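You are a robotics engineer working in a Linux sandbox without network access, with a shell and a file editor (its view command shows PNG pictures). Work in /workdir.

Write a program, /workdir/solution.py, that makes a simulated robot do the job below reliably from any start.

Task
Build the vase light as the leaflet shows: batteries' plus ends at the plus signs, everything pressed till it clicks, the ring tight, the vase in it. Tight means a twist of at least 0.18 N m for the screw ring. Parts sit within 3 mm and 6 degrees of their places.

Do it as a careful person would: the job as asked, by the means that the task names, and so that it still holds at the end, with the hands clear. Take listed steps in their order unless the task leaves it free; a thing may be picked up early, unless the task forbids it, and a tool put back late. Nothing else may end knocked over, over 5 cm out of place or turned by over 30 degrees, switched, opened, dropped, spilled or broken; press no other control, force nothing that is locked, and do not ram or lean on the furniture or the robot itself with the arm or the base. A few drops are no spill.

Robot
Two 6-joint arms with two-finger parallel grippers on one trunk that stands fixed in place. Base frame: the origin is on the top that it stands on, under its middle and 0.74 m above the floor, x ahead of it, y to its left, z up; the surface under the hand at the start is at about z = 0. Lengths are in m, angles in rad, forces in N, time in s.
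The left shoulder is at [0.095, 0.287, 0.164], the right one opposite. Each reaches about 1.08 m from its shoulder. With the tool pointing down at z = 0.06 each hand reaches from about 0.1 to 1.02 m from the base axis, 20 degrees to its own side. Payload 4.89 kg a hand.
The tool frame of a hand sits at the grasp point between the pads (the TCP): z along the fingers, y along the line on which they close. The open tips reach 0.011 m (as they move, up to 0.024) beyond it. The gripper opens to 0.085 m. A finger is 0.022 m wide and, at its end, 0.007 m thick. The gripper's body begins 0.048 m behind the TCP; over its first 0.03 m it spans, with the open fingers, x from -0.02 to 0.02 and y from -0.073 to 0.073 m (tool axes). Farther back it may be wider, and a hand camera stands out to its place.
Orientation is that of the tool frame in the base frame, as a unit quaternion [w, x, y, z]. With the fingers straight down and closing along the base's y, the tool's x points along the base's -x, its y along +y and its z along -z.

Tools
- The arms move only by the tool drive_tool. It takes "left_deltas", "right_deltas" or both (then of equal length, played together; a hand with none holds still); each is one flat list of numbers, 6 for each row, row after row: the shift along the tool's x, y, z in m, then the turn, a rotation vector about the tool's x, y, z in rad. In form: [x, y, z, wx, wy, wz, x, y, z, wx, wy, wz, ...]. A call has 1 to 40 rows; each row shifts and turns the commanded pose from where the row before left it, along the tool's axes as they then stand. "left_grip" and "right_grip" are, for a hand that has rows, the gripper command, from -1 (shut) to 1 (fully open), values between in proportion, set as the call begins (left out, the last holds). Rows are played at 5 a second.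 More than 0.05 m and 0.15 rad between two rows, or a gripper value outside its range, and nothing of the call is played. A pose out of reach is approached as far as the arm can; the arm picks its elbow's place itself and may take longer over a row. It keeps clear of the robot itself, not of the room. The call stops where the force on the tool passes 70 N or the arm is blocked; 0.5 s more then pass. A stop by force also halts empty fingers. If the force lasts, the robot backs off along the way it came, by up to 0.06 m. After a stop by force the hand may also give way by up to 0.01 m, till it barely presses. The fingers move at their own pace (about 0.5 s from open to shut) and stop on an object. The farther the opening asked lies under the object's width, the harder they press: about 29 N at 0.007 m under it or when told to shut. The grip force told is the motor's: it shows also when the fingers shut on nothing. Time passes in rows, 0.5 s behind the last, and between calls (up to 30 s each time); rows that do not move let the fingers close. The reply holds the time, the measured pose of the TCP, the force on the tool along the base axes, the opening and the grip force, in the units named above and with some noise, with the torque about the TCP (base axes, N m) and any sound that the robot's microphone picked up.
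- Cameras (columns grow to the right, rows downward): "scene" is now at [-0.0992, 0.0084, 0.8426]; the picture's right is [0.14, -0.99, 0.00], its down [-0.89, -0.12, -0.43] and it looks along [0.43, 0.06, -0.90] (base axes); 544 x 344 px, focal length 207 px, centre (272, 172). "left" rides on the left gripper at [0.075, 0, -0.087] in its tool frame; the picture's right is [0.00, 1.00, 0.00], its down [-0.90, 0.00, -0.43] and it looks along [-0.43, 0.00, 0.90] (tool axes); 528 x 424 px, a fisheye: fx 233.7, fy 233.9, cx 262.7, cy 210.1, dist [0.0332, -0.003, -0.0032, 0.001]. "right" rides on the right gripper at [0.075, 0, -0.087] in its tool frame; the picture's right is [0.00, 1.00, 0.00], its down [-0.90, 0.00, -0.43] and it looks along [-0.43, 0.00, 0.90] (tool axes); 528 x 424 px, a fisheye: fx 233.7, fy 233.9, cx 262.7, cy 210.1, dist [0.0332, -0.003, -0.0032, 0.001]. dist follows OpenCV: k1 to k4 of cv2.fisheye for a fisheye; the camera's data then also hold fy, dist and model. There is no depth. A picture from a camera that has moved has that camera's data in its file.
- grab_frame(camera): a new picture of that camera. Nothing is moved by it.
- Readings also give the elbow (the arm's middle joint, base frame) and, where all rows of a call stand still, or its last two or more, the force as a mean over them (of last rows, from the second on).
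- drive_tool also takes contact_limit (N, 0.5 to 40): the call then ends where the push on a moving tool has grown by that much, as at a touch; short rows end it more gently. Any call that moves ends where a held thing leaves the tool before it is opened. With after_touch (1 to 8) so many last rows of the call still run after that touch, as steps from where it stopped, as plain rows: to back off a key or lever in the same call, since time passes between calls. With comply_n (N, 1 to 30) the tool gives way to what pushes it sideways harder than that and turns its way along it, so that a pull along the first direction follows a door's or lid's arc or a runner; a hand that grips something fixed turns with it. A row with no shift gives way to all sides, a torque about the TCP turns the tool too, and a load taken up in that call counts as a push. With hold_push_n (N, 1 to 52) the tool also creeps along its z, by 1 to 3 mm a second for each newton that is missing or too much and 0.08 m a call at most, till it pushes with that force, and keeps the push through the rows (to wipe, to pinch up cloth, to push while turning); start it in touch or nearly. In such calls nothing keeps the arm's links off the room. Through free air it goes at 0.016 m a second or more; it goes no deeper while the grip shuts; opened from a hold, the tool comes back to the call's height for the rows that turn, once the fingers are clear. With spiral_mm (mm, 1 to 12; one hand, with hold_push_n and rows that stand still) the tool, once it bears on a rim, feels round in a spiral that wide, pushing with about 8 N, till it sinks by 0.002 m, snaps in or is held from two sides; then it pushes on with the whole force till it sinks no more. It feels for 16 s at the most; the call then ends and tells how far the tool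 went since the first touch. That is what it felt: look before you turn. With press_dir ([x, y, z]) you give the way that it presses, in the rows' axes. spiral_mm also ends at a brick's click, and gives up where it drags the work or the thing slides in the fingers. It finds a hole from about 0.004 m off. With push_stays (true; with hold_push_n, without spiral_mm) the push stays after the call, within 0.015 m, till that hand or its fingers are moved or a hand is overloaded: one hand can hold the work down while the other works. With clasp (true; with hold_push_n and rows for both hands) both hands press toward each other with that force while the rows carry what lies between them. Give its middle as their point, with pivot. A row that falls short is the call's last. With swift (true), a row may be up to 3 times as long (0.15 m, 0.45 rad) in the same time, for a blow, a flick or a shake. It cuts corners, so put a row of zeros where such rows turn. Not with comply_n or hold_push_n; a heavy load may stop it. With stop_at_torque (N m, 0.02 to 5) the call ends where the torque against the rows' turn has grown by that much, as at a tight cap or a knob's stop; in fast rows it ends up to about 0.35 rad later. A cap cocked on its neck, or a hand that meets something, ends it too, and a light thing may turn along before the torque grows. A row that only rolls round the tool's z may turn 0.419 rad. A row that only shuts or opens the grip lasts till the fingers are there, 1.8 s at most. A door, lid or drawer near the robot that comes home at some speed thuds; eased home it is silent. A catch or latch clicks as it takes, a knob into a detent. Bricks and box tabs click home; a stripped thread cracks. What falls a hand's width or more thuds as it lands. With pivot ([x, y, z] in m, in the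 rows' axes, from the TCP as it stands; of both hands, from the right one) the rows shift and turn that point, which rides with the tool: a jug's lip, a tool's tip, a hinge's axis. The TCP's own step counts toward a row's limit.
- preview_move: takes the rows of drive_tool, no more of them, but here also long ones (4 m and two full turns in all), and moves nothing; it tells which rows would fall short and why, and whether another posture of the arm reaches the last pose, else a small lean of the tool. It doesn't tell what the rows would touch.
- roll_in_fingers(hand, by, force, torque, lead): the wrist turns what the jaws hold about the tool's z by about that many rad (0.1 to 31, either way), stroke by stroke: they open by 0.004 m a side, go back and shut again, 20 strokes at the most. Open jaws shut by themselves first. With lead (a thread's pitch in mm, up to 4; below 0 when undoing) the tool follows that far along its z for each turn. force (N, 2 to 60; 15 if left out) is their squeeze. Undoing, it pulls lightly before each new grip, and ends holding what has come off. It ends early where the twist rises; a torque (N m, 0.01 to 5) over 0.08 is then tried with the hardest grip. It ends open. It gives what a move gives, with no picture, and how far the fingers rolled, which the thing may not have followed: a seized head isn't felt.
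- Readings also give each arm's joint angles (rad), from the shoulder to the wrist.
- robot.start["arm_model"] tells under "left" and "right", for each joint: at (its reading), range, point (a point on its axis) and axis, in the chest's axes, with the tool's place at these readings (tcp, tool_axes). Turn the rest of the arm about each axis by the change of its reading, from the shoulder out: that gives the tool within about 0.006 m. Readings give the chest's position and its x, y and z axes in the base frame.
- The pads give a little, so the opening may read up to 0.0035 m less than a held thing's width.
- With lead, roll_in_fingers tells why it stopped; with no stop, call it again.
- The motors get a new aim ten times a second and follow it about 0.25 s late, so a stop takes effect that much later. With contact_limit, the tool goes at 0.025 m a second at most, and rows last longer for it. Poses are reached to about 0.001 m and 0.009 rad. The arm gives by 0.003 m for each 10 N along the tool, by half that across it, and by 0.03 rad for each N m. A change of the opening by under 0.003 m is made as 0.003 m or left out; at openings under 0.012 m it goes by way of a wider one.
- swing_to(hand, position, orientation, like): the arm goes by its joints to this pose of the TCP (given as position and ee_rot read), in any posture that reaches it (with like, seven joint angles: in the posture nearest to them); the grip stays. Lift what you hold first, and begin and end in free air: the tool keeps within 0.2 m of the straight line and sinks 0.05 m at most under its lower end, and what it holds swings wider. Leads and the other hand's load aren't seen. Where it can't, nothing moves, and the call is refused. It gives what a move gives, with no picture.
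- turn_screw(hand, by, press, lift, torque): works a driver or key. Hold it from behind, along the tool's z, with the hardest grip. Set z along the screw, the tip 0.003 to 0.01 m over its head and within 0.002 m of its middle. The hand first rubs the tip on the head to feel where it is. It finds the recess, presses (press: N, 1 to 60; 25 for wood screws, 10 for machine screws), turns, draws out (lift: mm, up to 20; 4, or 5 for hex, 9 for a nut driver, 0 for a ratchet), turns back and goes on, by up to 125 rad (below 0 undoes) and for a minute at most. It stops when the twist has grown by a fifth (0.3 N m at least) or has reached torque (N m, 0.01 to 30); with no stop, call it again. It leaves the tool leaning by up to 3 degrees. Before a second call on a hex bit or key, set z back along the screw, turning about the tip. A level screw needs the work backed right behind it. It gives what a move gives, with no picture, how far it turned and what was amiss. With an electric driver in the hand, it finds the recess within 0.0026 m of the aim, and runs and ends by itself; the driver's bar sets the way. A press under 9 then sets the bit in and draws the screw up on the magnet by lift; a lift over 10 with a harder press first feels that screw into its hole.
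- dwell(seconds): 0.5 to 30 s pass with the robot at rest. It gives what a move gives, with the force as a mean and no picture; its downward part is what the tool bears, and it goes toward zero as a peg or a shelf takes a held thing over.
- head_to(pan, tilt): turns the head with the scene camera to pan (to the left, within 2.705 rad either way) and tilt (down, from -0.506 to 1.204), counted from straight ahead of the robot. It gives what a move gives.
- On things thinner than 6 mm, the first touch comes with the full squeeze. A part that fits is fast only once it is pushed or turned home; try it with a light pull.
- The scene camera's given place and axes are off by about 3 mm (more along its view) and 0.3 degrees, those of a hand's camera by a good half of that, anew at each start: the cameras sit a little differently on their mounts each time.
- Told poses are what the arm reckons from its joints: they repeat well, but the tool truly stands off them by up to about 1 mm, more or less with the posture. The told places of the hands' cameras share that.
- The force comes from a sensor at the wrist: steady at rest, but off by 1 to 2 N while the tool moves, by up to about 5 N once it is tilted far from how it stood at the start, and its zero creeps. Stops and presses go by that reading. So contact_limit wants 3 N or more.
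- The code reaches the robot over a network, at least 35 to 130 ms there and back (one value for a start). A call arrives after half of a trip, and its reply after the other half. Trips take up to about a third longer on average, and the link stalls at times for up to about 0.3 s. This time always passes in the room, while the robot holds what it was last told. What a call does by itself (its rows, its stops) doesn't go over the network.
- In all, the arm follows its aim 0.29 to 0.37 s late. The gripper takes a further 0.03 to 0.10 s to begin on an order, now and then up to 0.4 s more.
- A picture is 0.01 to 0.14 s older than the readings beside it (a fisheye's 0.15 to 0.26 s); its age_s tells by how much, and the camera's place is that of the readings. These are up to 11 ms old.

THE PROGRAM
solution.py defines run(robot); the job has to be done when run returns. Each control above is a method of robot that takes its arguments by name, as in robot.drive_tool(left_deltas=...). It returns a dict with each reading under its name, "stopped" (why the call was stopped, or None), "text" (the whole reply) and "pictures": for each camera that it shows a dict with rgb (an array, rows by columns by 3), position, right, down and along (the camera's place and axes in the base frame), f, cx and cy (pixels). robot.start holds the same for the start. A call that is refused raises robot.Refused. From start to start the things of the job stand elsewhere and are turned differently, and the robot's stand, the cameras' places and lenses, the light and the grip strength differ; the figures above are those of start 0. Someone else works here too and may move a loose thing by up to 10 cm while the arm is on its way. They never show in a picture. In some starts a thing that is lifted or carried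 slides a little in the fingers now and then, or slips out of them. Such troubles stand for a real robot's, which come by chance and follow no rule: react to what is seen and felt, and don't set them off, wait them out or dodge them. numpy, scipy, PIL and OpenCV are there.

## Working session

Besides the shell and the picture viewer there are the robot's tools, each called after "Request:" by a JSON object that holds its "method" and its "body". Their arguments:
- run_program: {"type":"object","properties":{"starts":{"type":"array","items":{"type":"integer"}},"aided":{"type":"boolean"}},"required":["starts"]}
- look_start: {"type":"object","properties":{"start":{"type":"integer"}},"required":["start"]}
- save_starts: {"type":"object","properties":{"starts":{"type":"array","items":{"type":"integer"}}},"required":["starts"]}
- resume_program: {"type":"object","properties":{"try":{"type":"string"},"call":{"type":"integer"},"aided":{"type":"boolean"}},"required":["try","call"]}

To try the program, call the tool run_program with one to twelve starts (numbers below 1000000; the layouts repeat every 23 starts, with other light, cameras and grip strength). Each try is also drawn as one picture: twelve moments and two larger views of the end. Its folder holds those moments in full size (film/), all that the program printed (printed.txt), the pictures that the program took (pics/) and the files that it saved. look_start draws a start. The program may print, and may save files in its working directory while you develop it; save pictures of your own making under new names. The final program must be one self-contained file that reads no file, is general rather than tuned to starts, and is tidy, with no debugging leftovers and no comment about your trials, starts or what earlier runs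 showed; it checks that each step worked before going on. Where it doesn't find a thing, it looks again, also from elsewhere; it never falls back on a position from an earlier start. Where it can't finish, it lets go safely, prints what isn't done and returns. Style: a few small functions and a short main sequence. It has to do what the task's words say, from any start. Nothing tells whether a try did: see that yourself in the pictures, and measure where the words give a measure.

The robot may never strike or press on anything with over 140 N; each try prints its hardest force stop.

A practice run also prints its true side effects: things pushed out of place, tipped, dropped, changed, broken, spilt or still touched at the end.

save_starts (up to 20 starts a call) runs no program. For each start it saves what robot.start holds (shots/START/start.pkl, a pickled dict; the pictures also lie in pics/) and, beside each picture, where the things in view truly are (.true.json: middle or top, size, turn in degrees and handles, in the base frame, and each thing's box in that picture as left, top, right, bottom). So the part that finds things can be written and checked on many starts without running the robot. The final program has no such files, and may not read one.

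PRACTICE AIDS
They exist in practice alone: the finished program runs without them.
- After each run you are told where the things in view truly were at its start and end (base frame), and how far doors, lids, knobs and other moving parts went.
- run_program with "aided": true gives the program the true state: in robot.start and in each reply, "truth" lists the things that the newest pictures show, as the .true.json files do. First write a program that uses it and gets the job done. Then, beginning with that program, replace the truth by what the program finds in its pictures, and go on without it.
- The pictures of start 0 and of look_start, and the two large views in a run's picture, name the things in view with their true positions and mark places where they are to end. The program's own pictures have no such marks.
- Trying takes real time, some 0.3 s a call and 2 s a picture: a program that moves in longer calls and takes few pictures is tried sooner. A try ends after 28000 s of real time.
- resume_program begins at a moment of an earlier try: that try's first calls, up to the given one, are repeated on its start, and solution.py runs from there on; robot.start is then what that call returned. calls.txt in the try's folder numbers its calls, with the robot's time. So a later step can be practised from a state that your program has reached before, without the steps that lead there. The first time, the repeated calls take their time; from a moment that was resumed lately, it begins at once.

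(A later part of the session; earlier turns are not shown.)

```bash
cd /workdir; cat src/e_room.py src/f_arm.py
```

```text
# ---------------------------------------------------------------------------- what stands where

# How sure a picture has to be of a part in a new place; the parts that are easiest to tell come first.
SURE = {PLINTH: 0.55, VASE: 0.42, RING: 0.5, COVER: 0.6, BATTERY: 0.55, SECOND_BATTERY: 0.55, PUCK: 0.6, CAP: 0.6, KNOB: 0.58}


class Room:
    def __init__(self, robot):
        self.robot = robot
        self.arms = []
        self.table = self.leaflet = None
        self.places = {}        # the poses of the loose parts, as far as they are known
        self.last_seen = {}     # where the lost ones were
        self.fitted = []
        self.snags = []         # blocks where a fingertip ran into something
        self.bare = np.zeros(TABLE_GRID.shape[:2], bool)
        self.holder = self.bare.copy()      # where the batteries' holder stands, which looks like wood

    def leaflet_block(self):
        """The leaflet without its lowest strip, against which a part may have rolled."""
        return self.leaflet @ LEAFLET_LEAN @ pose(0.05, 0, 0.025), (0.1, 0.43, 0.285), 0.0

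    def blocks(self, without=()):
        """All that the arms have to keep clear of; leaving out the plinth also leaves out what is fitted on it."""
        walls = [(self.table @ pose(0.52, 0, -1), (1.0, 6.0, 3.0), 0.0), (self.table @ pose(0, 0.8, -1), (6.0, 1.0, 3.0), 0.0)]
        places = {part: place for part, place in self.places.items() if part not in without}
        if PLINTH in places:
            places.update({part: part.on(places[PLINTH]) for part in self.fitted})
        return CAMERA_POST + [self.leaflet_block()] + walls + self.snags + [part.block(place) for part, place in places.items()]

    def bare_spots(self, radius):
        """The points of the table that have nothing within this radius."""
        disc = cv2.getStructuringElement(cv2.MORPH_ELLIPSE, (2 * round(radius / CELL) + 1,) * 2)
        spots = TABLE_GRID[cv2.filter2D(np.float32(self.bare), -1, disc / disc.sum()) > 0.98]
        return spots[gap_to_blocks(np.insert(spots + 0.01 * UP, 3, radius, axis=1)[:, None], self.blocks()) > 0]

    def can_slide(self, way):
        """Whether the plinth stays on the bare table and off all things as it goes through these poses."""
        rim = np.array([[x, y, 0.015] for x in np.linspace(-0.1, 0.1, 9) for y in np.linspace(-0.055, 0.055, 5)])
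        points = transformed(np.array([self.places[PLINTH], *way]), rim)
        gaps = gap_to_blocks(np.insert(points, 3, 0.0, axis=2), self.blocks(without=[PLINTH]))
        left_behind = np.abs(transformed(inv(self.places[PLINTH]), points[-1])[:, :2]) > [0.125, 0.08]
        return gaps[1:].min() > min(gaps[0], 0.035) - 0.002 and self.bare[cells_of(points[-1, left_behind.any(1)])].all()

    def is_in_seat(self, part):
        """Whether a loose part lies in its place on the plinth."""
        if part not in self.places or PLINTH not in self.places:
            return False
        off = step_between(part.on(self.places[PLINTH]), self.places[part])
        turn = 0 if part.is_round else np.sin(off[5]) if part == COVER else off[5]
        return norm(off[:2]) < 0.005 and abs(off[2] - part.rests / 2) < part.rests / 2 + 0.005 and abs(turn) < 0.15

    def lost(self, part, near):
        self.places.pop(part, None)
        self.last_seen[part.forms[0]] = near

    def form_of(self, part):
        """The part as it was last seen to stand or lie."""
        return next((form for form in part.forms if form in self.places), part)

    def arm_solids(self, looking=None):
        balls = np.vstack([arm.spheres()[0, :HAND.start if arm is looking else None] for arm in self.arms])
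        return [ball[:3] + BALL * (ball[3] + 0.004) for ball in balls]

    def map_bare_table(self, picture):
        for part, place in self.places.items():
            if part.kind == "battery" and place[2, 3] == IN_HOLDER:
                self.holder |= norm(TABLE_GRID - place[:3, 3], axis=2) < 0.05
        self.bare = (self.bare | (picture.map_of("wood") > 0.7)) & ~self.holder

    def view_of(self, picture, part):
        """The picture, but if it is for the plinth, without what lies loose on it."""
        on_it = [block_solid(*other.block(place), margin=0.004) for other, place in self.places.items() if place[2, 3] > ON_PLINTH]
        return picture.without(on_it) if part == PLINTH and on_it else picture

    def find(self, picture, part, guess):
        return find_part(self.view_of(picture, part), part, guess, self.fitted if part == PLINTH else ())

    def guesses(self, picture, part):
        """Where the picture may show the part: anywhere on the table, and if it was lost, also on the plinth."""
        was_lost = part.forms[0] in self.last_seen
        height = IN_HOLDER if part.kind == "battery" and not was_lost else 0.0
        guess = best_guess(self.view_of(picture, part), part, height, self.blocks(without=part.forms))
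        if guess is not None:
            yield pose(z=IN_HOLDER / 2 * (part.kind == "battery" and was_lost and self.holder[cells_of(guess[:3, 3])])) @ guess
        if part != PLINTH and was_lost and PLINTH in self.places:
            plinth = self.places[PLINTH]
            taken = [other.block(other.on(plinth)) for other in self.fitted if other != COVER]
            guess = best_guess(picture, part, 0.022 if part.kind == "battery" else 0.03, taken)
            yield from [part.on(plinth) @ pose(z=part.rests)] * (not part.tipped) + [guess] * (guess is not None)

    def find_anew(self, picture, part):
        """Like find, but wherever the part may be."""
        others = [place for other, place in self.places.items() if other not in part.forms and PLINTH not in (part, other)]
        finds = [self.find(picture, part, guess) for guess in self.guesses(picture, part)]
        finds = [(sure, place) for sure, place in finds
                 if picture.in_view(part, place) > 0.6 and all(apart(place, other) > 0.008 for other in others)]
        return max(finds, key=lambda find: find[0], default=(0, None))

    def notice(self, picture, wanted=None):
        """Takes the places of the loose parts from a picture; gives those that it shows, with how sure it is."""
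        away = self.fitted + [arm.load.forms[0] for arm in self.arms if arm.load]
        loose = [self.form_of(part) for part in SURE if part not in away]
        finds = {part: self.find(picture, part, self.places[part]) for part in loose
                 if part == wanted or part in self.places and picture.in_view(part, self.places[part]) > 0.5}
        seen = {part: sure for part, (sure, _) in finds.items() if sure > SURE[part.forms[0]]}
        self.places.update({part: finds[part][1] for part in seen})
        for part in [part for part in loose if part in finds or part not in self.places]:
            if part not in seen:
                sure, place = self.find_anew(picture, part)
                if part in finds and sure <= finds[part][0]:
                    sure, place = finds[part]
                if sure > SURE[part.forms[0]] * (0.6 if part in finds and apart(place, self.places[part]) < 0.12 else 1):
                    self.places[part], seen[part] = place, sure
            for form in part.forms if part.forms[0] in self.last_seen else ():    # it may have fallen any way up
                sure, place = self.find_anew(picture, form) if form != part else (0, None)
                if sure > max(SURE[part.forms[0]], seen.get(part, 0) + 0.05):
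                    self.places.pop(part, None)
                    seen.pop(part, None)
                    part, self.places[form], seen[form] = form, place, sure
        self.map_bare_table(picture)
        return seen

    def locate(self, arm, part):
        """Looks from where the hand stands; if that doesn't show the part, it counts as lost."""
        place = self.places[part]
        if part not in self.notice(arm.look(), part) and self.form_of(part) == part:
            self.lost(part, place)
        return part in self.places

    def shows_vase(self, arm):
        """Whether the vase's colour shows over the ring, if faintly, as the ring shines through it."""
        return arm.look().likeness(marks_of(VASE)[:1], VASE.on(self.places[PLINTH])[None])[0] > 0.19

    def look_at(self, arms, point):
        """Takes a picture from high over this point, with the hand that gets there best."""
        cameras = np.array([pose(point[0, 3] + x, point[1, 3] + y, z) for z in (0.3, 0.36)
                            for x in np.linspace(-0.1, 0.1, 5) for y in np.linspace(-0.1, 0.1, 5)])
        tools = (cameras[:, None] @ spins(12) @ TOOL_DOWN @ pose(-0.04)).reshape(-1, 4, 4)
        off = norm((tools @ pose(0.04))[:, :2, 3] - point[:2, 3], axis=1)
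        merit = np.array([arm.rate(tools[:, None], self.blocks(), OPEN, arm.load) - 10 * off for arm in arms])
        if np.isfinite(merit).any():
            which, best = np.unravel_index(np.argmax(merit + RANDOM.uniform(0, 0.3, merit.shape)), merit.shape)
            arms[which].travel([tools[best]], None if arms[which].load else OPEN)
            self.notice(arms[which].look())

    def viewpoints(self):
        return [self.leaflet @ pose(-ahead, left) for ahead, left in
                [(0.26, 0.36), (0.26, -0.08), (0.42, 0.14), (0.1, 0.2), (0.45, 0.5), (0.42, -0.25), (0.05, 0.55)]]

    def survey(self, tried):
        """Finds the table and the leaflet with the head's camera, and then the parts in front of the leaflet."""
        for arm in self.arms:
            arm.rise(arm.aim[2, 3] + (0.02 if tried else 0.1))
        if tried:
            pan, tilt = self.robot.start["head pan, tilt"]
            self.robot.head_to(pan=pan - 0.15 * tried * (-1) ** tried, tilt=tilt)
        shot = self.robot.grab_frame(camera="scene")["pictures"]["scene"]
        scene = Picture(shot, told_camera(shot), self.arm_solids())
        self.table = find_table(scene)
        self.leaflet = find_leaflet(scene, self.table)
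        self.map_bare_table(scene)
        for arm in self.arms:
            arm.retreat = arm_shape(arm.hand, arm.stands()[-1:])[1][0, TRUNK]
        for point in self.viewpoints()[:2]:
            self.look_at(self.arms, point)

    def search(self, arms, part):
        """The part's pose; if it isn't known, looks for it from one place after another."""
        points = self.viewpoints()
        if part in self.last_seen:
            near = self.last_seen[part]
            points = [near] + sorted(points + [near], key=lambda point: apart(point, near))
        for point in points:
            if self.form_of(part) not in self.places:
                self.look_at(arms, point)
        if part not in self.places:
            raise Trouble("it has fallen over" if self.form_of(part).tipped else f"the {part.name} is nowhere to be seen")
        return self.places[part]

# ---------------------------------------------------------------------------- moving an arm

HOVER, NEAR = 0.15, 0.045  # how far behind its goal the tool stands for a first and a last look
FEEL_FROM = 0.034          # from how far behind its goal it feels its way
STIFFNESS = 2700
OPEN = 0.085
OVER_CLUTTER = (pose(), (4.0, 4.0, 0.11), 0.0)
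FOLDS = [(-0.1, 1.7), (-0.5, 1.9), (0.2, 1.3), (-0.15, 2.0), (0.2, 1.65)]  # lift and elbow of a waiting arm


def backed(tool, by):
    return tool @ pose(z=-by)


def approach(tools):
    """For each pose, five poses on the way down to it."""
    return tools[..., None, :, :] @ np.array([pose(z=-by) for by in np.linspace(HOVER, 0, 5)])


class Arm:
    def __init__(self, robot, hand, room):
        self.robot, self.hand, self.room = robot, hand, room
        self.reading = robot.start
        self.aim = self.tool
        self.opening = self.read("gripper_width")
        self.other = None       # the other arm
        self.load = None        # the part in the fingers
        self.held = None        # its pose in the tool's frame
        shot = robot.start["pictures"][hand]
        self.told_mount = inv(self.tool) @ told_camera(shot)
        self.mount, self.mount_support = find_mount(shot, self.told_mount)
        self.clicked = False
        self.barred = np.full((1, 6), np.inf)   # joints that turned out not to be reachable
        self.retreat = None     # its shoulder and upper arm, turned as far out of the other's way as they go

    def read(self, name):
        return np.array(self.reading[f"{self.hand}_{name}"])

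    @property
    def tool(self):
        return frame(self.read("position"), Rotation.from_quat(np.roll(self.read("ee_rot"), -1)).as_matrix())

    def slid(self):
        """How far the load seems to have slid down in the fingers."""
        return max(self.held[2, 3] - self.load.grip_at[2], 0)

    def spheres(self, tools=None):
        joints = joints_at(self.hand, self.aim[None] if tools is None else tools)
        return arm_shape(self.hand, joints, self.opening, self.load)[1]

    def look(self):
        """A picture of the hand's camera, from which it also learns how the camera sits or how far the load has slid."""
        shot = self.robot.grab_frame(camera=self.hand)["pictures"][self.hand]
        if self.opening == OPEN:
            self.mount, self.mount_support = max(find_mount(shot, self.told_mount), (self.mount, self.mount_support), key=lambda find: find[1])
        screens = self.room.arm_solids(self) + [block_solid(*block) for block in CAMERA_POST + [self.room.leaflet_block()]]
        screens += [transformed(self.tool, points) for points in gripper_solids(self.read("gripper_width"))]
        picture = Picture(shot, self.tool @ self.mount, screens)
        if self.load:
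            self.held = find_load(picture, self.load, self.tool, self.held)
            picture.hide(picture.open, block_solid(*self.load.block(self.tool @ self.held), margin=0.005))
        return picture

    def drive(self, poses=(), opening=None, rest=0, **options):
        """Plays the poses as rows; tells whether the call was stopped on the way."""
        poses = np.array([self.aim, *poses])
        poses = np.concatenate([poses, poses[[-1] * rest]])
        if opening is not None:
            self.opening = opening
            options[f"{self.hand}_grip"] = float(np.clip(opening / 0.0425 - 1, -1, 1))
        for first in range(0, len(poses) - 1, 40):
            leg = poses[first:first + 41]
            options[f"{self.hand}_deltas"] = step_between(leg[:-1], leg[1:]).ravel().tolist()
            self.reading = self.robot.drive_tool(**options)
            self.clicked |= any(word in self.reading["text"] for word in ("snap", "click"))
            self.aim = leg[-1]
            if "on the row's line" in self.reading["text"]:
                way = step_between(leg[0], leg[-1])[:3]
                self.aim = stepped(leg[0], np.r_[way * (step_between(leg[0], self.tool)[:3] @ way) / (way @ way), 0, 0, 0])
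            elif self.reading["stopped"] or self.falls_short() or "commanded pose" in self.reading["text"]:
                self.aim = self.tool
            if self.reading["stopped"]:
                return True
        return False

    def falls_short(self):
        """Whether the tool stands farther off its aim than the force on it explains."""
        return norm(step_between(self.aim, self.tool)[:3]) > 0.005 + norm(self.read("contact_force")) / STIFFNESS

    def follow(self, poses, opening=None):
        """A move through free air, which has to arrive with its load."""
        for _ in range(2):
            stopped = self.drive(poses, opening, rest=2)
            self.check_grip()
            short = norm(step_between(poses[-1], self.tool)[:3])
            if short < 0.003:
                return
            self.aim, poses = self.tool, line(self.tool, poses[-1])
            if stopped or short > 0.02:
                break
        self.bar(poses[-1])
        raise Trouble(f"the {self.hand} hand did not arrive")

    def bar(self, tool):
        self.barred = np.vstack([self.barred, joints_at(self.hand, tool)])

    def check_grip(self):
        part = self.load
        if part and abs(self.read("gripper_width") - self.opening) > (0.008 if part == PLINTH else 0.004):
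            self.load = None
            self.room.lost(part, self.tool)
            raise Trouble(f"the {part.name} is not in the fingers")

    def move(self, goal, opening=None):
        self.follow(line(self.aim, goal), opening)

    def rise(self, height):
        """Goes straight up, as far as it can, till the TCP is this high."""
        if self.aim[2, 3] < height - 0.001:
            self.drive(line(self.aim, pose(z=height - self.aim[2, 3]) @ self.aim), rest=2)
            self.check_grip()

    def settle(self, goal):
        """Moves to the goal and takes out the last fraction of a millimetre across the tool."""
        self.move(goal)
        for _ in range(2):
            error = step_between(self.tool, goal)
            if norm(error[:2]) > 0.0004:
                self.move(self.aim @ pose(*error[:2], yaw=error[5]))

    def feel(self, depth, force=5.0, spacing=0.003, way=None):
        """Goes straight ahead, or this way, by up to this depth; tells whether it met this force, and eases off."""
        way = self.aim[:3, 2] if way is None else way
        stopped = self.drive(line(self.aim, pose(*way * depth) @ self.aim, spacing), contact_limit=force)
        push = -self.read("contact_force") @ way
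        if push > 8:
            self.drive([pose(*way * (3 - push) / STIFFNESS) @ self.aim])
        return stopped or push > force / 2

    def lower(self, goal, way):
        """Feels its way to the goal, where a touch has to be felt twice; tells whether there was one."""
        return all(self.feel((goal - self.aim)[:3, 3] @ way, way=way) and (goal - self.tool)[:3, 3] @ way > 0.002 for _ in range(2))

    def clearance(self, joints, blocks, opening, load=None, other=None):
        """For each row of joints, the room that the arm has; below 0 where it can't stand so."""
        spheres = arm_shape(self.hand, np.nan_to_num(joints), opening, load)[1]
        other = self.other.retreat if other is None else other
        gaps = [gap_to_blocks(spheres[:, COLUMN.stop:], blocks),
                gap_to_blocks(spheres[:, LINKS], CAMERA_POST) - 0.02,
                gap_to_spheres(spheres[:, COLUMN.stop:HAND.start], other) - 0.02,
                gap_to_spheres(spheres[:, HAND], other) - 0.037,
                gap_to_spheres(spheres[:, HAND], spheres[:, TRUNK]) - 0.037]
        return np.where(((joints >= JOINT_LOW) & (joints <= JOINT_HIGH)).all(1), np.min(gaps, 0), -1.0)

    def route(self, goal, margin, other):
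        """Joint waypoints to the goal that pass over the table's things and by the other spheres, or None."""
        blocks = self.room.blocks()

        def room_at(joints):
            above = gap_to_blocks(arm_shape(self.hand, np.nan_to_num(joints), self.opening, self.load)[1][:, HAND], [OVER_CLUTTER])
            return np.minimum(above, self.clearance(joints, blocks, self.opening, self.load, other))

        ends = joints_at(self.hand, np.array([self.aim, goal]))
        room_at_ends = room_at(ends)
        if gap_to_spheres(self.spheres(goal[None])[:, COLUMN.stop:], other)[0] < 0.02:
            return None

        def is_clear(joints):
            from_ends = cdist(joints * JOINT_COST, ends * JOINT_COST)
            return room_at(joints) > np.minimum(margin, (room_at_ends - 0.003 + 0.03 * from_ends).min(1))

        vias = ends[RANDOM.integers(2, size=300)] + RANDOM.normal(size=(300, 6)) * [0.6, 0.4, 0.5, 0, 0, 0.8]
        raised = joints_at(self.hand, np.array([pose(z=z) @ tool for z in (0.06, 0.15) for tool in (self.aim, goal)]))
        vias = np.vstack([np.nan_to_num(raised), vias])
        nodes = np.vstack([ends, vias[is_clear(vias)]])
        cost = cdist(nodes * JOINT_COST, nodes * JOINT_COST) + 0.15
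        for _ in range(150):
            distance, previous = dijkstra(cost, indices=1, return_predecessors=True)
            if np.isinf(distance[0]):
                break
            path = [0]
            while path[-1] != 1:
                path.append(previous[path[-1]])
            blocked = [(a, b) for a, b in zip(path, path[1:])
                       if not is_clear(np.linspace(nodes[a], nodes[b], int(cost[a, b] / 0.04))).all()]
            if not blocked:
                return nodes[path]
            for a, b in blocked:
                cost[a, b] = cost[b, a] = np.inf
        return None

    def run_route(self, waypoints, opening=None):
        poses = []
        for a, b in zip(waypoints, waypoints[1:]):
            tools = arm_shape(self.hand, np.linspace(a, b, 400))[0]
            steps = step_between(tools[:-1], tools[1:])
            rows = np.cumsum(np.maximum(norm(steps[:, :3], axis=1) / 0.043, norm(steps[:, 3:], axis=1) / 0.13))
            count = int(rows[-1]) + 1
            poses += [*tools[1 + np.searchsorted(rows, rows[-1] * np.arange(1, count) / count)], tools[-1], tools[-1]]
        self.follow(poses[:-1], opening)

    def stands(self):
        """Rows of joints at which this arm can wait, from turned inward to as far outward as it gets."""
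        stands, here = [], joints_at(self.hand, self.aim)
        for heading in np.linspace(-0.8, 2.8, 19) * SIDE[self.hand]:
            folds = np.array([[heading, lift, elbow, 0, 0, here[5]] for lift, elbow in FOLDS])
            free = self.clearance(folds, self.room.blocks(), self.opening, self.load, self.other.spheres()[0, COLUMN]) > 0.012
            if not free.any() and (heading - here[0]) * SIDE[self.hand] > 0:
                break
            stands += list(folds[free])
        return np.array(stands or [here])

    def stand_aside(self, spheres, wanted=0.06):
        """Takes this arm away from the spheres, if it is nearer than wanted; tells whether it is clear of them."""
        gap = gap_to_spheres(self.spheres(), spheres)[0]
        if gap < wanted:
            stands, other = self.stands(), self.other.spheres()[0]
            tools, shapes = arm_shape(self.hand, stands, self.opening, self.load)
            away = gap_to_spheres(shapes[:, COLUMN.stop:], spheres)
            merit = np.minimum(away, wanted + 0.08) - 0.02 * norm((stands - joints_at(self.hand, self.aim)) * JOINT_COST, axis=1)
            merit += np.minimum(self.clearance(stands, self.room.blocks(), self.opening, self.load, other), 0.05)
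            routes = (self.route(tools[i], 0.008, other) for i in np.argsort(-merit)[:5] if away[i] > gap + 0.01)
            waypoints = next((route for route in routes if route is not None), None)
            if waypoints is not None:
                self.run_route(waypoints)
        return gap_to_spheres(self.spheres()[:, COLUMN.stop:], spheres)[0] > 0.025

    def travel(self, tools, opening=None):
        """Goes to the first of these poses, with the other arm out of the way of them all."""
        needed = joints_at(self.hand, np.array(tools))
        for margin in (0.02, 0.01, 0.005, 0.002):
            spheres = arm_shape(self.hand, needed, self.opening, self.load)[1][:, COLUMN.stop:].reshape(-1, 4)
            if not self.other.stand_aside(spheres):
                self.stand_aside(self.other.spheres()[0], 0.25)
                self.other.stand_aside(spheres)
            waypoints = self.route(tools[0], margin, self.other.spheres()[0])
            if waypoints is not None:
                return self.run_route(waypoints, opening)
            waypoints = self.route(tools[0], margin, self.other.retreat)
            if waypoints is not None:
                needed = np.vstack([needed, *np.linspace(waypoints[:-1], waypoints[1:], 8)])
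        self.bar(tools[0])
        raise Trouble(f"the {self.hand} arm finds no free way")

    def rate(self, ways, blocks, opening, load=None, least=0.002):
        """How well each of these series of poses suits this arm; -inf if it has less than the least room."""
        joints = joints_at(self.hand, ways.reshape(-1, 4, 4))
        room = self.clearance(joints, blocks, opening, load)
        room[cdist(np.nan_to_num(joints), self.barred).min(1) < 0.15] = -1
        room = room.reshape(len(ways), -1).min(1)
        joints = np.nan_to_num(joints.reshape(len(ways), -1, 6)[:, 0])
        way = norm((joints - joints_at(self.hand, self.aim)) * JOINT_COST, axis=1)
        stretch = np.maximum(1.0 - joints[:, 2], 0)
        return np.where(room > least, np.minimum(room, 0.03) / 0.01 - way - 2 * stretch, -np.inf)
```

```bash
cd /workdir; cat src/g_job.py; cat dev/build.sh dev/turn.py dev/drop.py
```

```text
# ---------------------------------------------------------------------------- choosing grips and places

def best_of(merit):
    """The index of the best merit, or of one nearly as good, so that a second try differs from the first."""
    return np.unravel_index(np.argmax(merit + RANDOM.uniform(0, 0.5, merit.shape)), merit.shape)


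def grips(part, lean=0.0, across=False):
    """Poses of the TCP in the part's frame; across also gives those over the handle's length."""
    count = 24 if part.handle[0] == part.handle[1] else 4 if across else 2
    return pose(*part.grip_at) @ spins(count) @ pose(z=-0.016, pitch=lean) @ pose(z=0.016) @ TOOL_DOWN


def rate_picks(arm, part, place, tools, least=0.002):
    blocks = arm.room.blocks(without=[part, PLINTH] if place[2, 3] > ON_PLINTH else [part])
    return arm.rate(approach(place @ tools), blocks, max(part.opening_for(tool) for tool in tools), least=least)


def rate_seats(arm, part, plinth, tools):
    beside = [other.block(other.on(plinth)) for other in STEPS[STEPS.index(COVER):STEPS.index(part)] if other.seat[:2] != part.seat[:2]]
    gone = [PLINTH] + [form for other in STEPS[:STEPS.index(part) + 1] for form in other.forms]
    merit = arm.rate(approach(part.on(plinth) @ tools), arm.room.blocks(without=gone) + beside, part.width_in(tools[0]) + 0.012)
    return np.min([np.roll(merit, k) for k in range(6)], 0) if part == RING and len(tools) > 1 else merit  # room to turn it


def can_finish(arms, plinth):
    """Whether, with the plinth at this pose, some hand gets at the place of each part that is still to come."""
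    return all(any(np.isfinite(rate_seats(arm, part, plinth, grips(part))).any() for arm in arms)
               for part in STEPS if part not in arms[0].room.fitted)


def direct_grip(arms, part, place, plinth):
    """The arm and the grip that can both take the part from this place and seat it, or None."""
    seats = np.array([rate_seats(arm, part, plinth, grips(part)) for arm in arms])
    merit = np.array([rate_picks(arm, part, place, grips(part)) for arm in arms])
    merit += seats if part.kind == "battery" else seats.max(1, keepdims=True)
    which, grip = best_of(merit)
    return (arms[which], grips(part)[grip]) if np.isfinite(merit).any() else None


def best_grip(arms, part, place, tools):
    """The arm, and the one of these grips, that best take the part from this place; or None."""
    merit = np.array([rate_picks(arm, part, place, tools) for arm in arms])
    which, grip = best_of(merit)
    return (arms[which], tools[grip]) if np.isfinite(merit).any() else None


def any_grip(arms, part, place):
    """The arm and the most upright grip that can take the part from this place, if need be with the pads' edges."""
    for aside, lean in product((0, 0.008), (0, 0.2, 0.35, 0.5)):
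        tools = np.concatenate([grips(part, a * lean, across=True) @ pose(b * aside) for a, b in product((-1, 1), repeat=2)])
        plan = best_grip(arms, part, place, tools[[part.width_in(tool) < 0.07 for tool in tools]])
        if plan:
            return plan
    raise Trouble(f"no hand gets at the {part.name}")


def free_spot(arm, suits=lambda spot: True):
    """A bare place on the table, near the hand, where it can set its load down and that suits."""
    part = arm.load
    for margin in (0.04, 0.015):
        points = RANDOM.permutation(arm.room.bare_spots(np.hypot(*part.size[:2]) / 2 + margin))[:1500]
        spots = [pose(*point, RANDOM.uniform(-np.pi, np.pi)) for point in points]
        for spot in sorted(spots, key=lambda spot: apart(spot, arm.aim)):
            if rate_picks(arm, part, spot, inv(arm.held)[None], margin / 2 - 0.005)[0] > -2 and suits(spot):
                return spot
    raise Trouble(f"there is no free place for the {part.name}")


def plan_shift(arms):
    """An arm, a grip and a short, free slide of the plinth after which all parts can be seated."""
    room = arms[0].room
    start = room.places[PLINTH]
    slides = RANDOM.normal(0, [0.08, 0.08, 0.7], (1500, 3))
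    for x, y, yaw in sorted(slides, key=lambda slide: norm(slide * [1, 1, 0.06])):
        way = line(start, start @ pose(x, y, yaw=yaw))
        if room.can_slide(way) and all(can_finish(arms, stepped(start, share * step_between(start, way[-1]))) for share in (1, 0.6)):
            merit = np.array([np.min([rate_picks(arm, PLINTH, place, grips(PLINTH)) for place in (start, *way)], 0) for arm in arms])
            if np.isfinite(merit).any():
                which, grip = best_of(merit)
                return arms[which], grips(PLINTH)[grip], way[-1]
    raise Trouble("the plinth stands where the hands can't work on it")


# ---------------------------------------------------------------------------- taking and putting down

def lookouts(arm, goal, opening):
    """Two poses, in the goal's frame, to look at it from: where there is room, with the camera nearly over it."""
    for height in (HOVER, NEAR):
        aside = 0.04 - (height + 0.055) * max(goal[2, 0], 0)
        offsets = np.array([pose(-share * aside, 0, -height) for share in (1, 0.5, 0)])
        room = arm.clearance(joints_at(arm.hand, goal @ offsets), arm.room.blocks(), opening, arm.load)
        yield offsets[np.argmax(room >= min(0.008, room[-1] - 0.001))]


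def home_in(arm, thing, goal, merit, opening=None):
    """Comes down to just short of goal(), looking at the thing twice; False if it is gone, or merit() rules the goal out."""
    planned = goal()
    high, low = lookouts(arm, planned, opening or arm.opening)

    def is_there():
        return arm.room.locate(arm, thing) and norm(step_between(planned, goal()) * [1, 1, 1, 0.1, 0.1, 0.1]) < 0.025

    arm.travel([planned @ high, planned @ low, *approach(planned)], opening)
    if is_there() and np.isfinite(merit()).any():
        arm.move(goal() @ low)
        if is_there():
            arm.move(backed(goal(), NEAR))
            return True
        arm.move(planned @ high)
    return False


def take(arm, part, grip):
    """Grips the part; False if it is not where it was."""
    places = arm.room.places
    if not home_in(arm, part, lambda: places[part] @ grip, lambda: rate_picks(arm, part, places[part], grip[None]), part.opening_for(grip)):
        return False
    goal = places[part] @ grip
    arm.settle(backed(goal, FEEL_FROM))
    touched = arm.lower(goal, goal[:3, 2])
    if step_between(arm.tool, goal)[2] > 0.003 + 0.013 * norm(goal[:2, 2]) + 0.003 * (places[part][2, 3] > ON_PLINTH):
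        arm.bar(goal)
        tips = [arm.tool @ pose(0, side * (arm.opening / 2 + 0.004), FINGERTIPS) for side in (-1, 1)]
        arm.room.snags += [(tip, (0.01, 0.002, 0.002), 0.0) for tip in tips if touched]
        raise Trouble(f"the fingers don't get down beside the {part.name}")
    arm.drive(opening=0.0, rest=1)
    arm.opening, arm.load, arm.held = part.width_in(grip), part, inv(goal) @ places.pop(part)
    arm.check_grip()
    arm.room.snags.clear()
    return True


def release(arm, rise):
    part = arm.load
    arm.room.places[part] = arm.tool @ arm.held
    arm.load = None
    arm.drive(opening=arm.opening + (0.006 if part.kind == "battery" else 0.012), rest=1)
    arm.move(backed(arm.aim, rise))


def set_down(arm, spot):
    goal = spot @ inv(arm.held)
    arm.travel(approach(goal))
    arm.move(pose(z=FEEL_FROM) @ goal)
    arm.lower(pose(z=-0.012 - arm.slid()) @ goal, -UP)
    arm.check_grip()
    if arm.tool[2, 3] > goal[2, 3] + 0.012 + arm.slid():
        arm.room.snags.append(arm.load.block(spot))
        raise Trouble(f"something is in the way under the {arm.load.name}")
    arm.held = inv(arm.tool) @ frame((arm.tool @ arm.held)[:3, 3] * [1, 1, 0], spot[:3, :3])
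    release(arm, HOVER)


def shift_plinth(arms):
    arm, grip, goal = plan_shift(arms)
    if take(arm, PLINTH, grip):
        arm.drive(line(arm.aim, goal @ inv(arm.held), 0.012), rest=2)
        if RING in arm.room.fitted:     # it is held by the ring, which may have come loose
            tighten(arm)
        release(arm, HOVER)
        arm.room.locate(arm, PLINTH)


def slanted_grip(arms, part, place):
    """The arm and the grip that can take a fallen part so as to put it down a quarter turn farther up; or None."""
    tools = [grips(part, lean)[:None if part.is_round else 1] for lean in (0.75, 0.85, 0.95)]
    return best_grip(arms, part, place, np.concatenate(tools))


def turn_up(arms, part):
    """Turns a fallen part up by a quarter turn; where there is no room for that, lays it elsewhere."""
    place = arms[0].room.places[part]
    plan = slanted_grip(arms, part, place)
    arm, grip = plan or any_grip(arms, part, place)
    if take(arm, part, grip):
        arm.move(backed(arm.aim, HOVER))
        if plan:
            arm.load = part.forms[part.tipped - 1]
            arm.held = arm.held @ pose(yaw=np.arctan2(-grip[0, 1], grip[1, 1])) @ turned_up(part, arm.load)
        set_down(arm, free_spot(arm, lambda spot: not arm.load.tipped or slanted_grip(arms, arm.load, spot)))


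def fetch(arms, part):
    """Ends with the part in a hand that can seat it; what stands awkwardly is first moved."""
    room = arms[0].room
    for _ in range(8):
        place, plinth = room.search(arms, part), room.search(arms, PLINTH)
        if not can_finish(arms, plinth):
            shift_plinth(arms)
            continue
        plan = place[2, 3] < ON_PLINTH and direct_grip(arms, part, place, plinth)
        arm, grip = plan or any_grip(arms, part, place)
        if take(arm, part, grip):
            arm.move(backed(arm.aim, HOVER))
            if plan:
                return arm
            set_down(arm, free_spot(arm, lambda spot: direct_grip(arms, part, spot, plinth)))
    raise Trouble(f"the {part.name} could not be picked up")


# ---------------------------------------------------------------------------- screwing the ring on

def roll_range(arm):
    """How far the hand can roll back and ahead where it stands."""
    angles = np.linspace(-6, 6, 121)
    joints = joints_at(arm.hand, arm.aim) - np.outer(angles, np.eye(6)[5])
    room = arm.clearance(joints, arm.room.blocks(without=[PLINTH]), arm.opening + 0.012, other=arm.other.spheres()[0])
    blocked = angles[room < min(0.001, room[60] - 0.002)]
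    return blocked[blocked < 0].max(initial=-6) + 0.1, blocked[blocked > 0].min(initial=6) - 0.1


def run_down(arm):
    """Turns the ring, which stands on its thread, stroke by stroke till it meets its stop; False if it meets none."""
    start, turned, angle = arm.aim, 0.0, 0.0
    first, last = roll_range(arm)

    def turn_to(goal, pace, press, **options):
        stroke = np.linspace(angle, goal, int(abs(goal - angle) / pace) + 2)[1:]
        sunk = np.minimum(turned + np.maximum(stroke - angle, 0), THREAD_ANGLE) * THREAD_PITCH / (2 * np.pi)
        stopped = arm.drive([start @ pose(z=z + press, yaw=a) for a, z in zip(stroke, sunk)], **options)
        return joints_at(arm.hand, start)[5] - joints_at(arm.hand, arm.aim)[5], stopped

    for _ in range(40):
        if angle > last - 0.3:
            arm.drive(opening=RING.handle[0] + 0.012, rest=1)
            angle, _ = turn_to(first, 0.4, 0)
            arm.drive(opening=0.0, rest=1)
            arm.opening = RING.handle[0]
            arm.check_grip()
        quick = THREAD_ANGLE - 1.3 - turned
        goal, pace = (min(last, angle + quick), 0.3) if quick > 0.3 else (last, 0.08)
        now, stopped = turn_to(goal, pace, 0.0015, stop_at_torque=0.12)
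        turned, angle = turned + now - angle, now
        print("ring", round(turned, 2), round(angle, 2), arm.read("moment"), arm.read("contact_force"))  # DEBUG
        if stopped and (last - angle > 0.3 or turned > THREAD_ANGLE + 4):
            return True
        if turned > THREAD_ANGLE + 6:
            break
    return False


def tighten(arm):
    """Twists the ring in small steps, bearing down on it so that the plinth stays; tells whether it is tight."""
    arm.drive([backed(arm.aim, -0.005)], rest=2)
    for _ in range(7):
        arm.drive([arm.aim @ pose(yaw=0.04)], rest=2)
        print("tighten", arm.read("moment"), arm.read("contact_force"))  # DEBUG
        if arm.read("moment")[2] > 0.32:
            break
    twist = arm.read("moment")[2]
    arm.drive([backed(arm.aim, 0.005)])
    return twist > 0.25


# ---------------------------------------------------------------------------- fitting

def over_seat(arm, part, tools, opening=None):
    """Comes to just over the part's seat, with one of the poses tools() in the part's frame; gives the pose at home."""
    room = arm.room
    for _ in range(4):
        plinth = room.search([arm], PLINTH)
        merit = rate_seats(arm, part, plinth, tools())
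        if np.isinf(merit).all():
            break
        if part == RING:    # rolled back, for a long first stroke
            merit += 3 * np.nan_to_num(joints_at(arm.hand, part.on(plinth) @ tools())[:, 5])
        best, = best_of(merit)

        def home():
            return part.on(room.places[PLINTH]) @ tools()[best]

        if home_in(arm, PLINTH, home, lambda: rate_seats(arm, part, room.places[PLINTH], tools())[best], opening):
            return home()
    raise Trouble(f"the {arm.hand} hand can't get over the place of the {part.name}")


def seat(arm):
    """Puts the load in its place and presses it in; tells whether it is home."""
    room, part = arm.room, arm.load
    turns = spins(24 if part.is_round else 2 if part == COVER else 1)
    home = over_seat(arm, part, lambda: turns @ inv(arm.held))
    arm.settle(backed(home, FEEL_FROM))
    arm.clicked = False
    touched = arm.feel(FEEL_FROM + 0.006 + arm.slid(), 5, 0.002)
    print(part.name, "touch", (step_between(arm.tool, home)[:3] * 1000).round(1), touched)  # DEBUG
    if touched and not arm.clicked and (part.clicks or step_between(arm.tool, home)[2] > part.rests + 0.002):
        arm.feel(step_between(arm.tool, home)[2] + 0.012, 22 if part.clicks else 6 if part == VASE else 12, 0.0012)
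        print(part.name, "pressed", (step_between(arm.tool, home)[:3] * 1000).round(1), arm.clicked)  # DEBUG
    arm.check_grip()
    high = step_between(arm.tool, home)[2]
    if not (arm.clicked or touched and -0.005 - arm.slid() < high < part.rests + 0.004):
        raise Trouble(f"the {part.name} does not go in")
    if part.clicks and not arm.clicked and not (room.locate(arm, PLINTH) and apart(part.on(room.places[PLINTH]), home @ arm.held) < 0.004):
        raise Trouble(f"the {part.name} is not over its place")
    return finish(arm, arm.clicked or not part.clicks)


def finish(arm, is_home):
    """Lets go of a part that is in its place, after screwing it tight if it is the ring."""
    part = arm.load
    if part == RING:
        is_home = any(run_down(arm) and tighten(arm) for _ in range(2))
    release(arm, HOVER)
    if part == VASE and not arm.room.shows_vase(arm):
        arm.room.lost(VASE, arm.room.places[VASE])
        return False
    return is_home


def press_home(arms, part):
    """Presses a part that lies in its place with the shut fingertips; tells whether it is home."""
    tips = pose(z=part.size[2] + FINGERTIPS - part.grip_at[2]) @ grips(part)
    arm = max(arms, key=lambda arm: rate_seats(arm, part, arm.room.places[PLINTH], tips).max())
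    home = over_seat(arm, part, lambda: tips, 0.0)
    arm.settle(backed(home, part.rests + 0.008))
    arm.clicked = False
    touched = arm.feel(part.rests + 0.023, 30, 0.0012)
    high = step_between(arm.tool, home)[2]
    print(part.name, "fingertips: ", round(high * 1000, 1), arm.clicked)  # DEBUG
    arm.move(backed(home, HOVER))
    return arm.clicked or touched and abs(high) < 0.002


def fit_once(arms, part):
    """One try at a part, from wherever it is; tells whether it is home."""
    room = arms[0].room
    for _ in range(4):
        if room.form_of(part).tipped:
            turn_up(arms, room.form_of(part))
    room.search(arms, PLINTH)
    place = room.search(arms, part)
    if not room.is_in_seat(part):
        return seat(fetch(arms, part))
    if part == RING:
        arm, grip = direct_grip(arms, part, place, room.places[PLINTH]) or any_grip(arms, part, place)
        return take(arm, part, grip) and finish(arm, False)
    return not part.clicks or press_home(arms, part)


def back_off(arms):
    for arm in arms:
        if arm.aim[2, 3] < 0.13 and not arm.load and arm.read("grasp_force") > 5 and arm.read("gripper_width") > 0.003:
            arm.drive(opening=min(arm.read("gripper_width") + 0.008, OPEN), rest=1)
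        if arm.load == PLINTH:
            release(arm, HOVER)
        arm.rise(0.2)


def put_back(arms):
    for arm in arms:
        if arm.load:
            set_down(arm, free_spot(arm))


def fit(arms, part, tried):
    room = arms[0].room
    back_off(arms)
    put_back(arms)
    if not fit_once(arms, part):
        raise Trouble("it is not home")
    room.places.pop(part, None)
    room.fitted.append(part)


def let_go(arms, tried):
    """Empties the hands, on a free place if there is one, else on what is under them."""
    back_off(arms)
    for arm in arms:
        if arm.load and tried > 1:
            arm.lower(pose(z=-arm.aim[2, 3]) @ arm.aim, -UP)
            release(arm, HOVER)
    put_back(arms)


def works(name, step, tries=12):
    """Repeats a step till it runs without trouble; tells whether it did."""
    for tried in range(tries):
        try:
            step(tried)
            return True
        except Exception as trouble:
            print(f"{name}: {trouble}")
            if not isinstance(trouble, Trouble): import traceback; print(traceback.format_exc())  # DEBUG
    return False


def run(robot):
    room = Room(robot)
    room.arms = arms = [Arm(robot, hand, room) for hand in SIDE]
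    arms[0].other, arms[1].other = arms[1], arms[0]
    if not (works("survey", room.survey) and all(works(part.name, partial(fit, arms, part)) for part in STEPS)):
        works("letting go", partial(let_go, arms), 4)
        print("Not in place:", ", ".join(part.name for part in STEPS if part not in room.fitted))
#!/bin/bash
# build.sh [spy|drop|final]
cd /workdir; cat src/*.py > solution.py
[ "$1" = final ] && sed -i '/# DEBUG$/d' solution.py
[ "$1" != final ] && cat dev/hook.py >> solution.py
[ "$1" = drop ] && cat dev/drop.py >> solution.py
python3 -c "import ast;ast.parse(open('solution.py').read())"; wc -l solution.py
[ -f dev/$1.py ] && [ "$1" != drop ] && cat dev/$1.py >> solution.py
true

# ---- practice only: turns the round parts over and back
COLOURS['shade0']=COLOURS['shade']
_notice1=Room.notice
def _notice2(self,picture,wanted=None):
    seen=_notice1(self,picture,wanted)
    if wanted and wanted.tipped==2 and wanted in self.places: seen.setdefault(wanted,0)
    return seen
Room.notice=_notice2
def _core_run(robot):
    room = Room(robot)
    room.arms = arms = [Arm(robot, hand, room) for hand in SIDE]
    arms[0].other, arms[1].other = arms[1], arms[0]
    works("survey", room.survey)
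    for part in (KNOB, PUCK, CAP, RING):
        for _ in range(2):
            def step(tried):
                back_off(arms); put_back(arms)
                if tried == 0:
                    if room.form_of(part) not in room.places: room.search(arms, part)
                    room.places[part.forms[2]] = room.places.pop(room.form_of(part))
                for _ in range(4):
                    form = room.form_of(part)
                    if form not in room.places: room.search(arms, part)
                    elif form.tipped:
                        room.look_at(arms, room.places[form])
                        if form in room.places: turn_up(arms, form)
                        print('turned: ', part.name, form.tipped, '->', room.form_of(part).tipped)
            works(part.name, step, 3)
        if part in room.places: room.look_at(arms, room.places[part])

# ---- practice only: lets things fall on purpose, to try the recovery
_follow0=Arm.follow; _R=[]; _when={}
def _follow(self,poses,opening=None):
    if not _R:
        _R.append(np.random.default_rng(int(np.asarray(self.robot.start['pictures']['scene']['rgb'])[:50].sum())))
        for p in STEPS:
            if _R[0].random()<dict(battery=.45,vase=.75).get(p.kind,.25): _when[p]=_R[0].choice([0,1,1,1,2,3],p=[.35,.15,.15,.15,.15,.05])
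        print('# drops',{p.name:int(k) for p,k in _when.items()})
    if self.load in _when:
        _when[self.load]-=1
        if _when[self.load]<0:
            del _when[self.load]; k=_R[0].integers(len(poses)//2,len(poses)) if len(poses)<7 else _R[0].integers(1,len(poses)); w=self.opening
            self.drive(poses[:k]); print('DROP: ',self.load.name,self.aim[:3,3].round(2))
            self.drive(poses[k:k+4],min(w+.012,.085),rest=1); self.drive(opening=0.0,rest=1); self.opening=w; self.check_grip()
    return _follow0(self,poses,opening)
Arm.follow=_follow
```

```bash
cd /workdir; cat dev/hook.py dev/cr.py dev/pv.py dev/sum.sh dev/lg.sh dev/allfake.sh dev/sub.py; ls runs/030_start305 | head -8; ls runs/030_start305/*.pkl | wc -l; df -h . | tail -1
```

```text
# ---- practice only: a log of all calls and the pictures with their truth
import pickle as _pk, sys as _sys, time as _time
_LOG=open('log.txt','w',buffering=1); _print=print
def print(*a):
    _print(*a,file=_LOG); s=' '.join(map(str,a))
    if (': ' in s and not s.startswith(('#',' '))) or s.startswith(('slid','NO CL','cpu','not seen')): _print(s[:120])
def _true(t):
    k=t['name'].split()[-1]; yaw=np.radians(t['yaw'])+(np.pi/2 if k=='battery' else 0)
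    return pose(*t['centre'][:2],t['centre'][2]-0.007 if k=='battery' else max(0,t['foot_top_z'][0]),yaw)
_notice0=Room.notice
def _notice(self,picture,wanted=None):
    before=dict(self.places); seen=_notice0(self,picture,wanted); out=[]
    for p in seen:
        ts=[_true(t) for t in self.robot.truth if t['name'].split()[-1]==p.kind]; P=self.places[p]; s=p.kind[:3]+['','~','^'][p.tipped]
        if p not in before: s+='+NEW'+str(P[:3,3].round(3))
        elif apart(P,before[p])>.012: s+='+MOVED'+str(P[:3,3].round(3))
        if ts:
            e=step_between(min(ts,key=lambda t:apart(t,P)),P); s+='[%.2f]'%seen[p]*(p.forms[0] in self.last_seen or p.tipped>0); s+='(%.1f %.1f%s)'%(e[0]*1000,e[1]*1000,'' if p.is_round else ' %.1fd'%np.degrees(e[5]))+('!WRONG' if norm(e[:2])>.012 else '')
        out.append(s)
    print('      seen',*out)
    if wanted and wanted not in seen: print('not seen',wanted.name)
    return seen
Room.notice=_notice
_look0=Arm.look
def _look(self):
    h=self.held; p=_look0(self)
    if self.load and norm(h-self.held)>1e-4: print('      slid by',round((self.held[2,3]-h[2,3])*1000,1),round((self.held[1,3]-h[1,3])*1000) or '')
    return p
Arm.look=_look
class _Spy:
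    def __init__(s,r): s._r=r; s.start=r.start; s.Refused=r.Refused; s.truth=r.start.get('truth') or []; s.n=0; s.last={k:v for k,v in r.start.items() if k!='pictures'}; s.seen={}
    def __getattr__(s,name):
        def call(**kw):
            f=_sys._getframe(1); who=[]; room=None; part=None
            while f and len(who)<12:
                who.append(f.f_code.co_name); o=f.f_locals.get('self')
                if isinstance(o,Room): room=o
                if isinstance(o,Arm): room=o.room
                if part is None and isinstance(f.f_locals.get('part'),Part): part=f.f_locals['part'].name
                f=f.f_back
            who=[w for w in who if w not in('_follow','works','is_there','<genexpr>','drive','follow','run_route','look','_look','locate','_core_run','run','fit','fit_once','<module>','_run_code','_run_module_as_main')][:3]
            r=getattr(s._r,name)(**kw); s.n+=1
            if name=='grab_frame':
                s.truth=r.get('truth') or []; c=kw['camera']
                _pk.dump(dict(pic=r['pictures'][c],truth=s.truth,pose=s.last,who=who,part=part,camera=c,n=s.n,
                    arms={a.hand:dict(aim=a.aim,opening=a.opening,load=a.load and a.load.name+'~'*a.load.tipped,held=a.held,mount=a.mount) for a in room.arms},table=room.table,leaflet=room.leaflet,
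                    places={p.name+'~'*p.tipped:v for p,v in room.places.items()},last_seen={p.name:v for p,v in room.last_seen.items()},fitted=[p.name for p in room.fitted]),open(f'p{s.n:03d}.pkl','wb'))
                print(f'#{s.n} pic {c} {part} {who}')
                for t in s.truth:
                    k=t['name']; cur=(t['centre'],t['yaw'],t['tilt'])
                    if k!='battery' and k in s.seen and k.split()[-1] in [p.kind for p in STEPS+[PLINTH]] and (norm(np.subtract(cur[0],s.seen[k][0]))>0.0025 or abs(cur[2]-s.seen[k][2])>20) and not any(a.load and a.load.kind==k.split()[-1] for a in room.arms): print('      moved',k,s.seen[k],'->',cur)
                    s.seen[k]=cur
                    for a in room.arms:
                        if a.load and a.load.kind==k.split()[-1] and norm(np.subtract(t['centre'],a.tool[:3,3]))<0.08:
                            print('      in hand',k,(transformed(inv(a.tool),np.array([t['centre']]))[0]*1000).round(1),'tilt',t['tilt'],'size',t['size'],t['foot_top_z'])
            else:
                s.last={k:v for k,v in r.items() if k!='pictures'}; h='left' if 'left_deltas' in kw else 'right'
                ex=[l for l in r['text'].split('\n') if not l.startswith(('t:','left_','right_','chest','head','left joints','right joints'))]
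                print(f"#{s.n} t{r['t']:.0f} {h[0]} {'<'.join(who)} n{len(kw.get(h+'_deltas',[]))//6}",r[h+'_position'],'F',r[h+'_contact_force'],'w',r[h+'_gripper_width'],r[h+'_grasp_force'],*[e[:150] for e in ex])
            return r
        return call
_core_run=run
def run(robot):
    t=_time.process_time(); _core_run(_Spy(robot)); print('cpu',round(_time.process_time()-t,1))
# cr.py run kind n... : crops round a part's true place
from pv import *
ims=[]
for a in sys.argv[1:]:
    if 'start' in a: run_=glob.glob(f'/workdir/runs/*{a}')[-1]; continue
    if not a.isdigit(): kind=a; continue
    d=load(f'{run_}/p{int(a):03d}.pkl'); room,arm=rebuild(d); P=arm.look(); t=[t for t in d['truth'] if t['name'].split()[-1]==kind][0]
    c=np.array([t['centre']]); size=0.09/norm(c[0]-P.camera[:3,3])*234
    im=crop(P,[c],size,200/size+1e-6,'plain'); cv2.putText(im,f"{a} t{t['tilt']}",(3,14),0,.5,(0,255,255),1); ims.append(im)
sheet('/tmp/a.png',ims,min(8,len(ims)))
# pv.py run n... : pictures with the open mask, known places and what find gives
from data import *
import lib
def rebuild(d):
    room=Room(None); room.table,room.leaflet=d['table'],d['leaflet']; room.places={PARTS[k]:v for k,v in d['places'].items()}; room.fitted=[PARTS[k] for k in d['fitted']]
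    room.last_seen={PARTS[k]:v for k,v in d.get('last_seen',{}).items()}
    class R:
        def grab_frame(s,camera): return dict(pictures={camera:d['pic']})
    for h,a in d['arms'].items():
        arm=Arm.__new__(Arm); arm.__dict__.update(a); arm.robot,arm.hand,arm.room,arm.reading=R(),h,room,d['pose']; arm.load=PARTS.get(a['load']); arm.mount_support=9; arm.told_mount=a['mount']; room.arms.append(arm)
    arm=[a for a in room.arms if a.hand==d['camera']][0]
    return room,arm
if __name__=='__main__':
    ims=[]
    for a in sys.argv[1:]:
        if not a.isdigit(): run_=glob.glob(f'/workdir/runs/*{a}')[-1]; continue
        d=load(f'{run_}/p{int(a):03d}.pkl'); room,arm=rebuild(d); P=arm.look(); im=gam(P.shot['rgb'])[:,:,::-1].copy()
        cv2.drawContours(im,cv2.findContours(np.uint8(P.open),cv2.RETR_LIST,cv2.CHAIN_APPROX_SIMPLE)[0],-1,(255,128,0),1); txt=[]
        for p,pl in list(room.places.items()):
            v=P.in_view(p,pl)
            if v>.05:
                s,f=room.find(P,p,pl); txt.append(f'{p.kind[:3]} v{v:.2f} s{s:.2f} l{P.likeness(marks_at(p,f[2,3]),f[None])[0]:.2f}')
                for r in P.match_edges(shapes_of(p,room.fitted if p==PLINTH else ()),f,2): cv2.circle(im,tuple(np.int32(P.pixels(r[None,:3])[0].round())),1,(0,0,255) if r[7]>2 else (255,0,255),-1)
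        print(a,txt,[p.kind for p in room.notice(P)]); cv2.putText(im,a,(5,20),0,.6,(0,255,255),2); ims.append(im)
    sheet('/tmp/a.png',ims,min(3,len(ims)))
#!/bin/bash
# sum.sh run : per start, the touches and what was amiss
for d in /workdir/runs/$1_*; do echo -n "${d##*/}: "; grep -E "touch \[|pressed \[|fingertips|slid by|WRONG|MOVED|^not seen|^[a-zA-Z ]*: " $d/log.txt | python3 -c "
import sys,re
o=[]
for l in sys.stdin:
    l=l.strip(); m=re.match(r'(.*) (touch|pressed) \[(.*)\] (\w+)',l)
    if m: o.append((m[1].split()[-1][:3]+':' if m[2]=='touch' else '>')+m[3].split()[-1]+('' if m[4]=='True' else '!'))
    elif l.startswith('seen'): o+=[re.sub(r'\[.*?\]','',x) for x in re.findall(r'\w+(?:\+\w+\[.*?\])?(?:\(.*?\))?(?:!WRONG)?',l) if 'WRONG' in x or 'MOVED' in x]
    else: o.append('<'+l.replace('slid by ','s')[:70]+'>')
print(' '.join(o).replace(' >','>')[:${2:-600}])"; done
#!/bin/bash
# lg.sh run from to
awk -v a=$2 -v b=$3 '/^#[0-9]+ /{n=substr($1,2)+0} n>=a&&n<=b' /workdir/runs/*$1/log.txt | sed 's/; the commanded pose.*//; s/^ *//; s/, /,/g' | cut -c1-${4:-175}
cd /workdir; (timeout 500 python3 dev/fake.py 0 1 2 3 4 5 6 7 8 9 10 > /tmp/f1.txt 2>&1 & timeout 500 python3 dev/fake.py 11 12 13 14 15 16 17 18 19 20 21 22 > /tmp/f2.txt 2>&1; wait); cat /tmp/f1.txt /tmp/f2.txt | sed 's/calls.*pics [0-9]*//; s/(0.00,-*0) //g'| cut -c1-260
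def sub(f,*pairs):
    s=open('/workdir/src/'+f).read()
    for a,b in pairs:
        assert s.count(a)==1,(f,a,s.count(a)); s=s.replace(a,b)
    open('/workdir/src/'+f,'w').write(s)
calls.txt
film
film.png
log.txt
p003.pkl
p005.pkl
p008.pkl
p010.pkl
61
/dev/vda        252G  5.9G   76G   8% /
```

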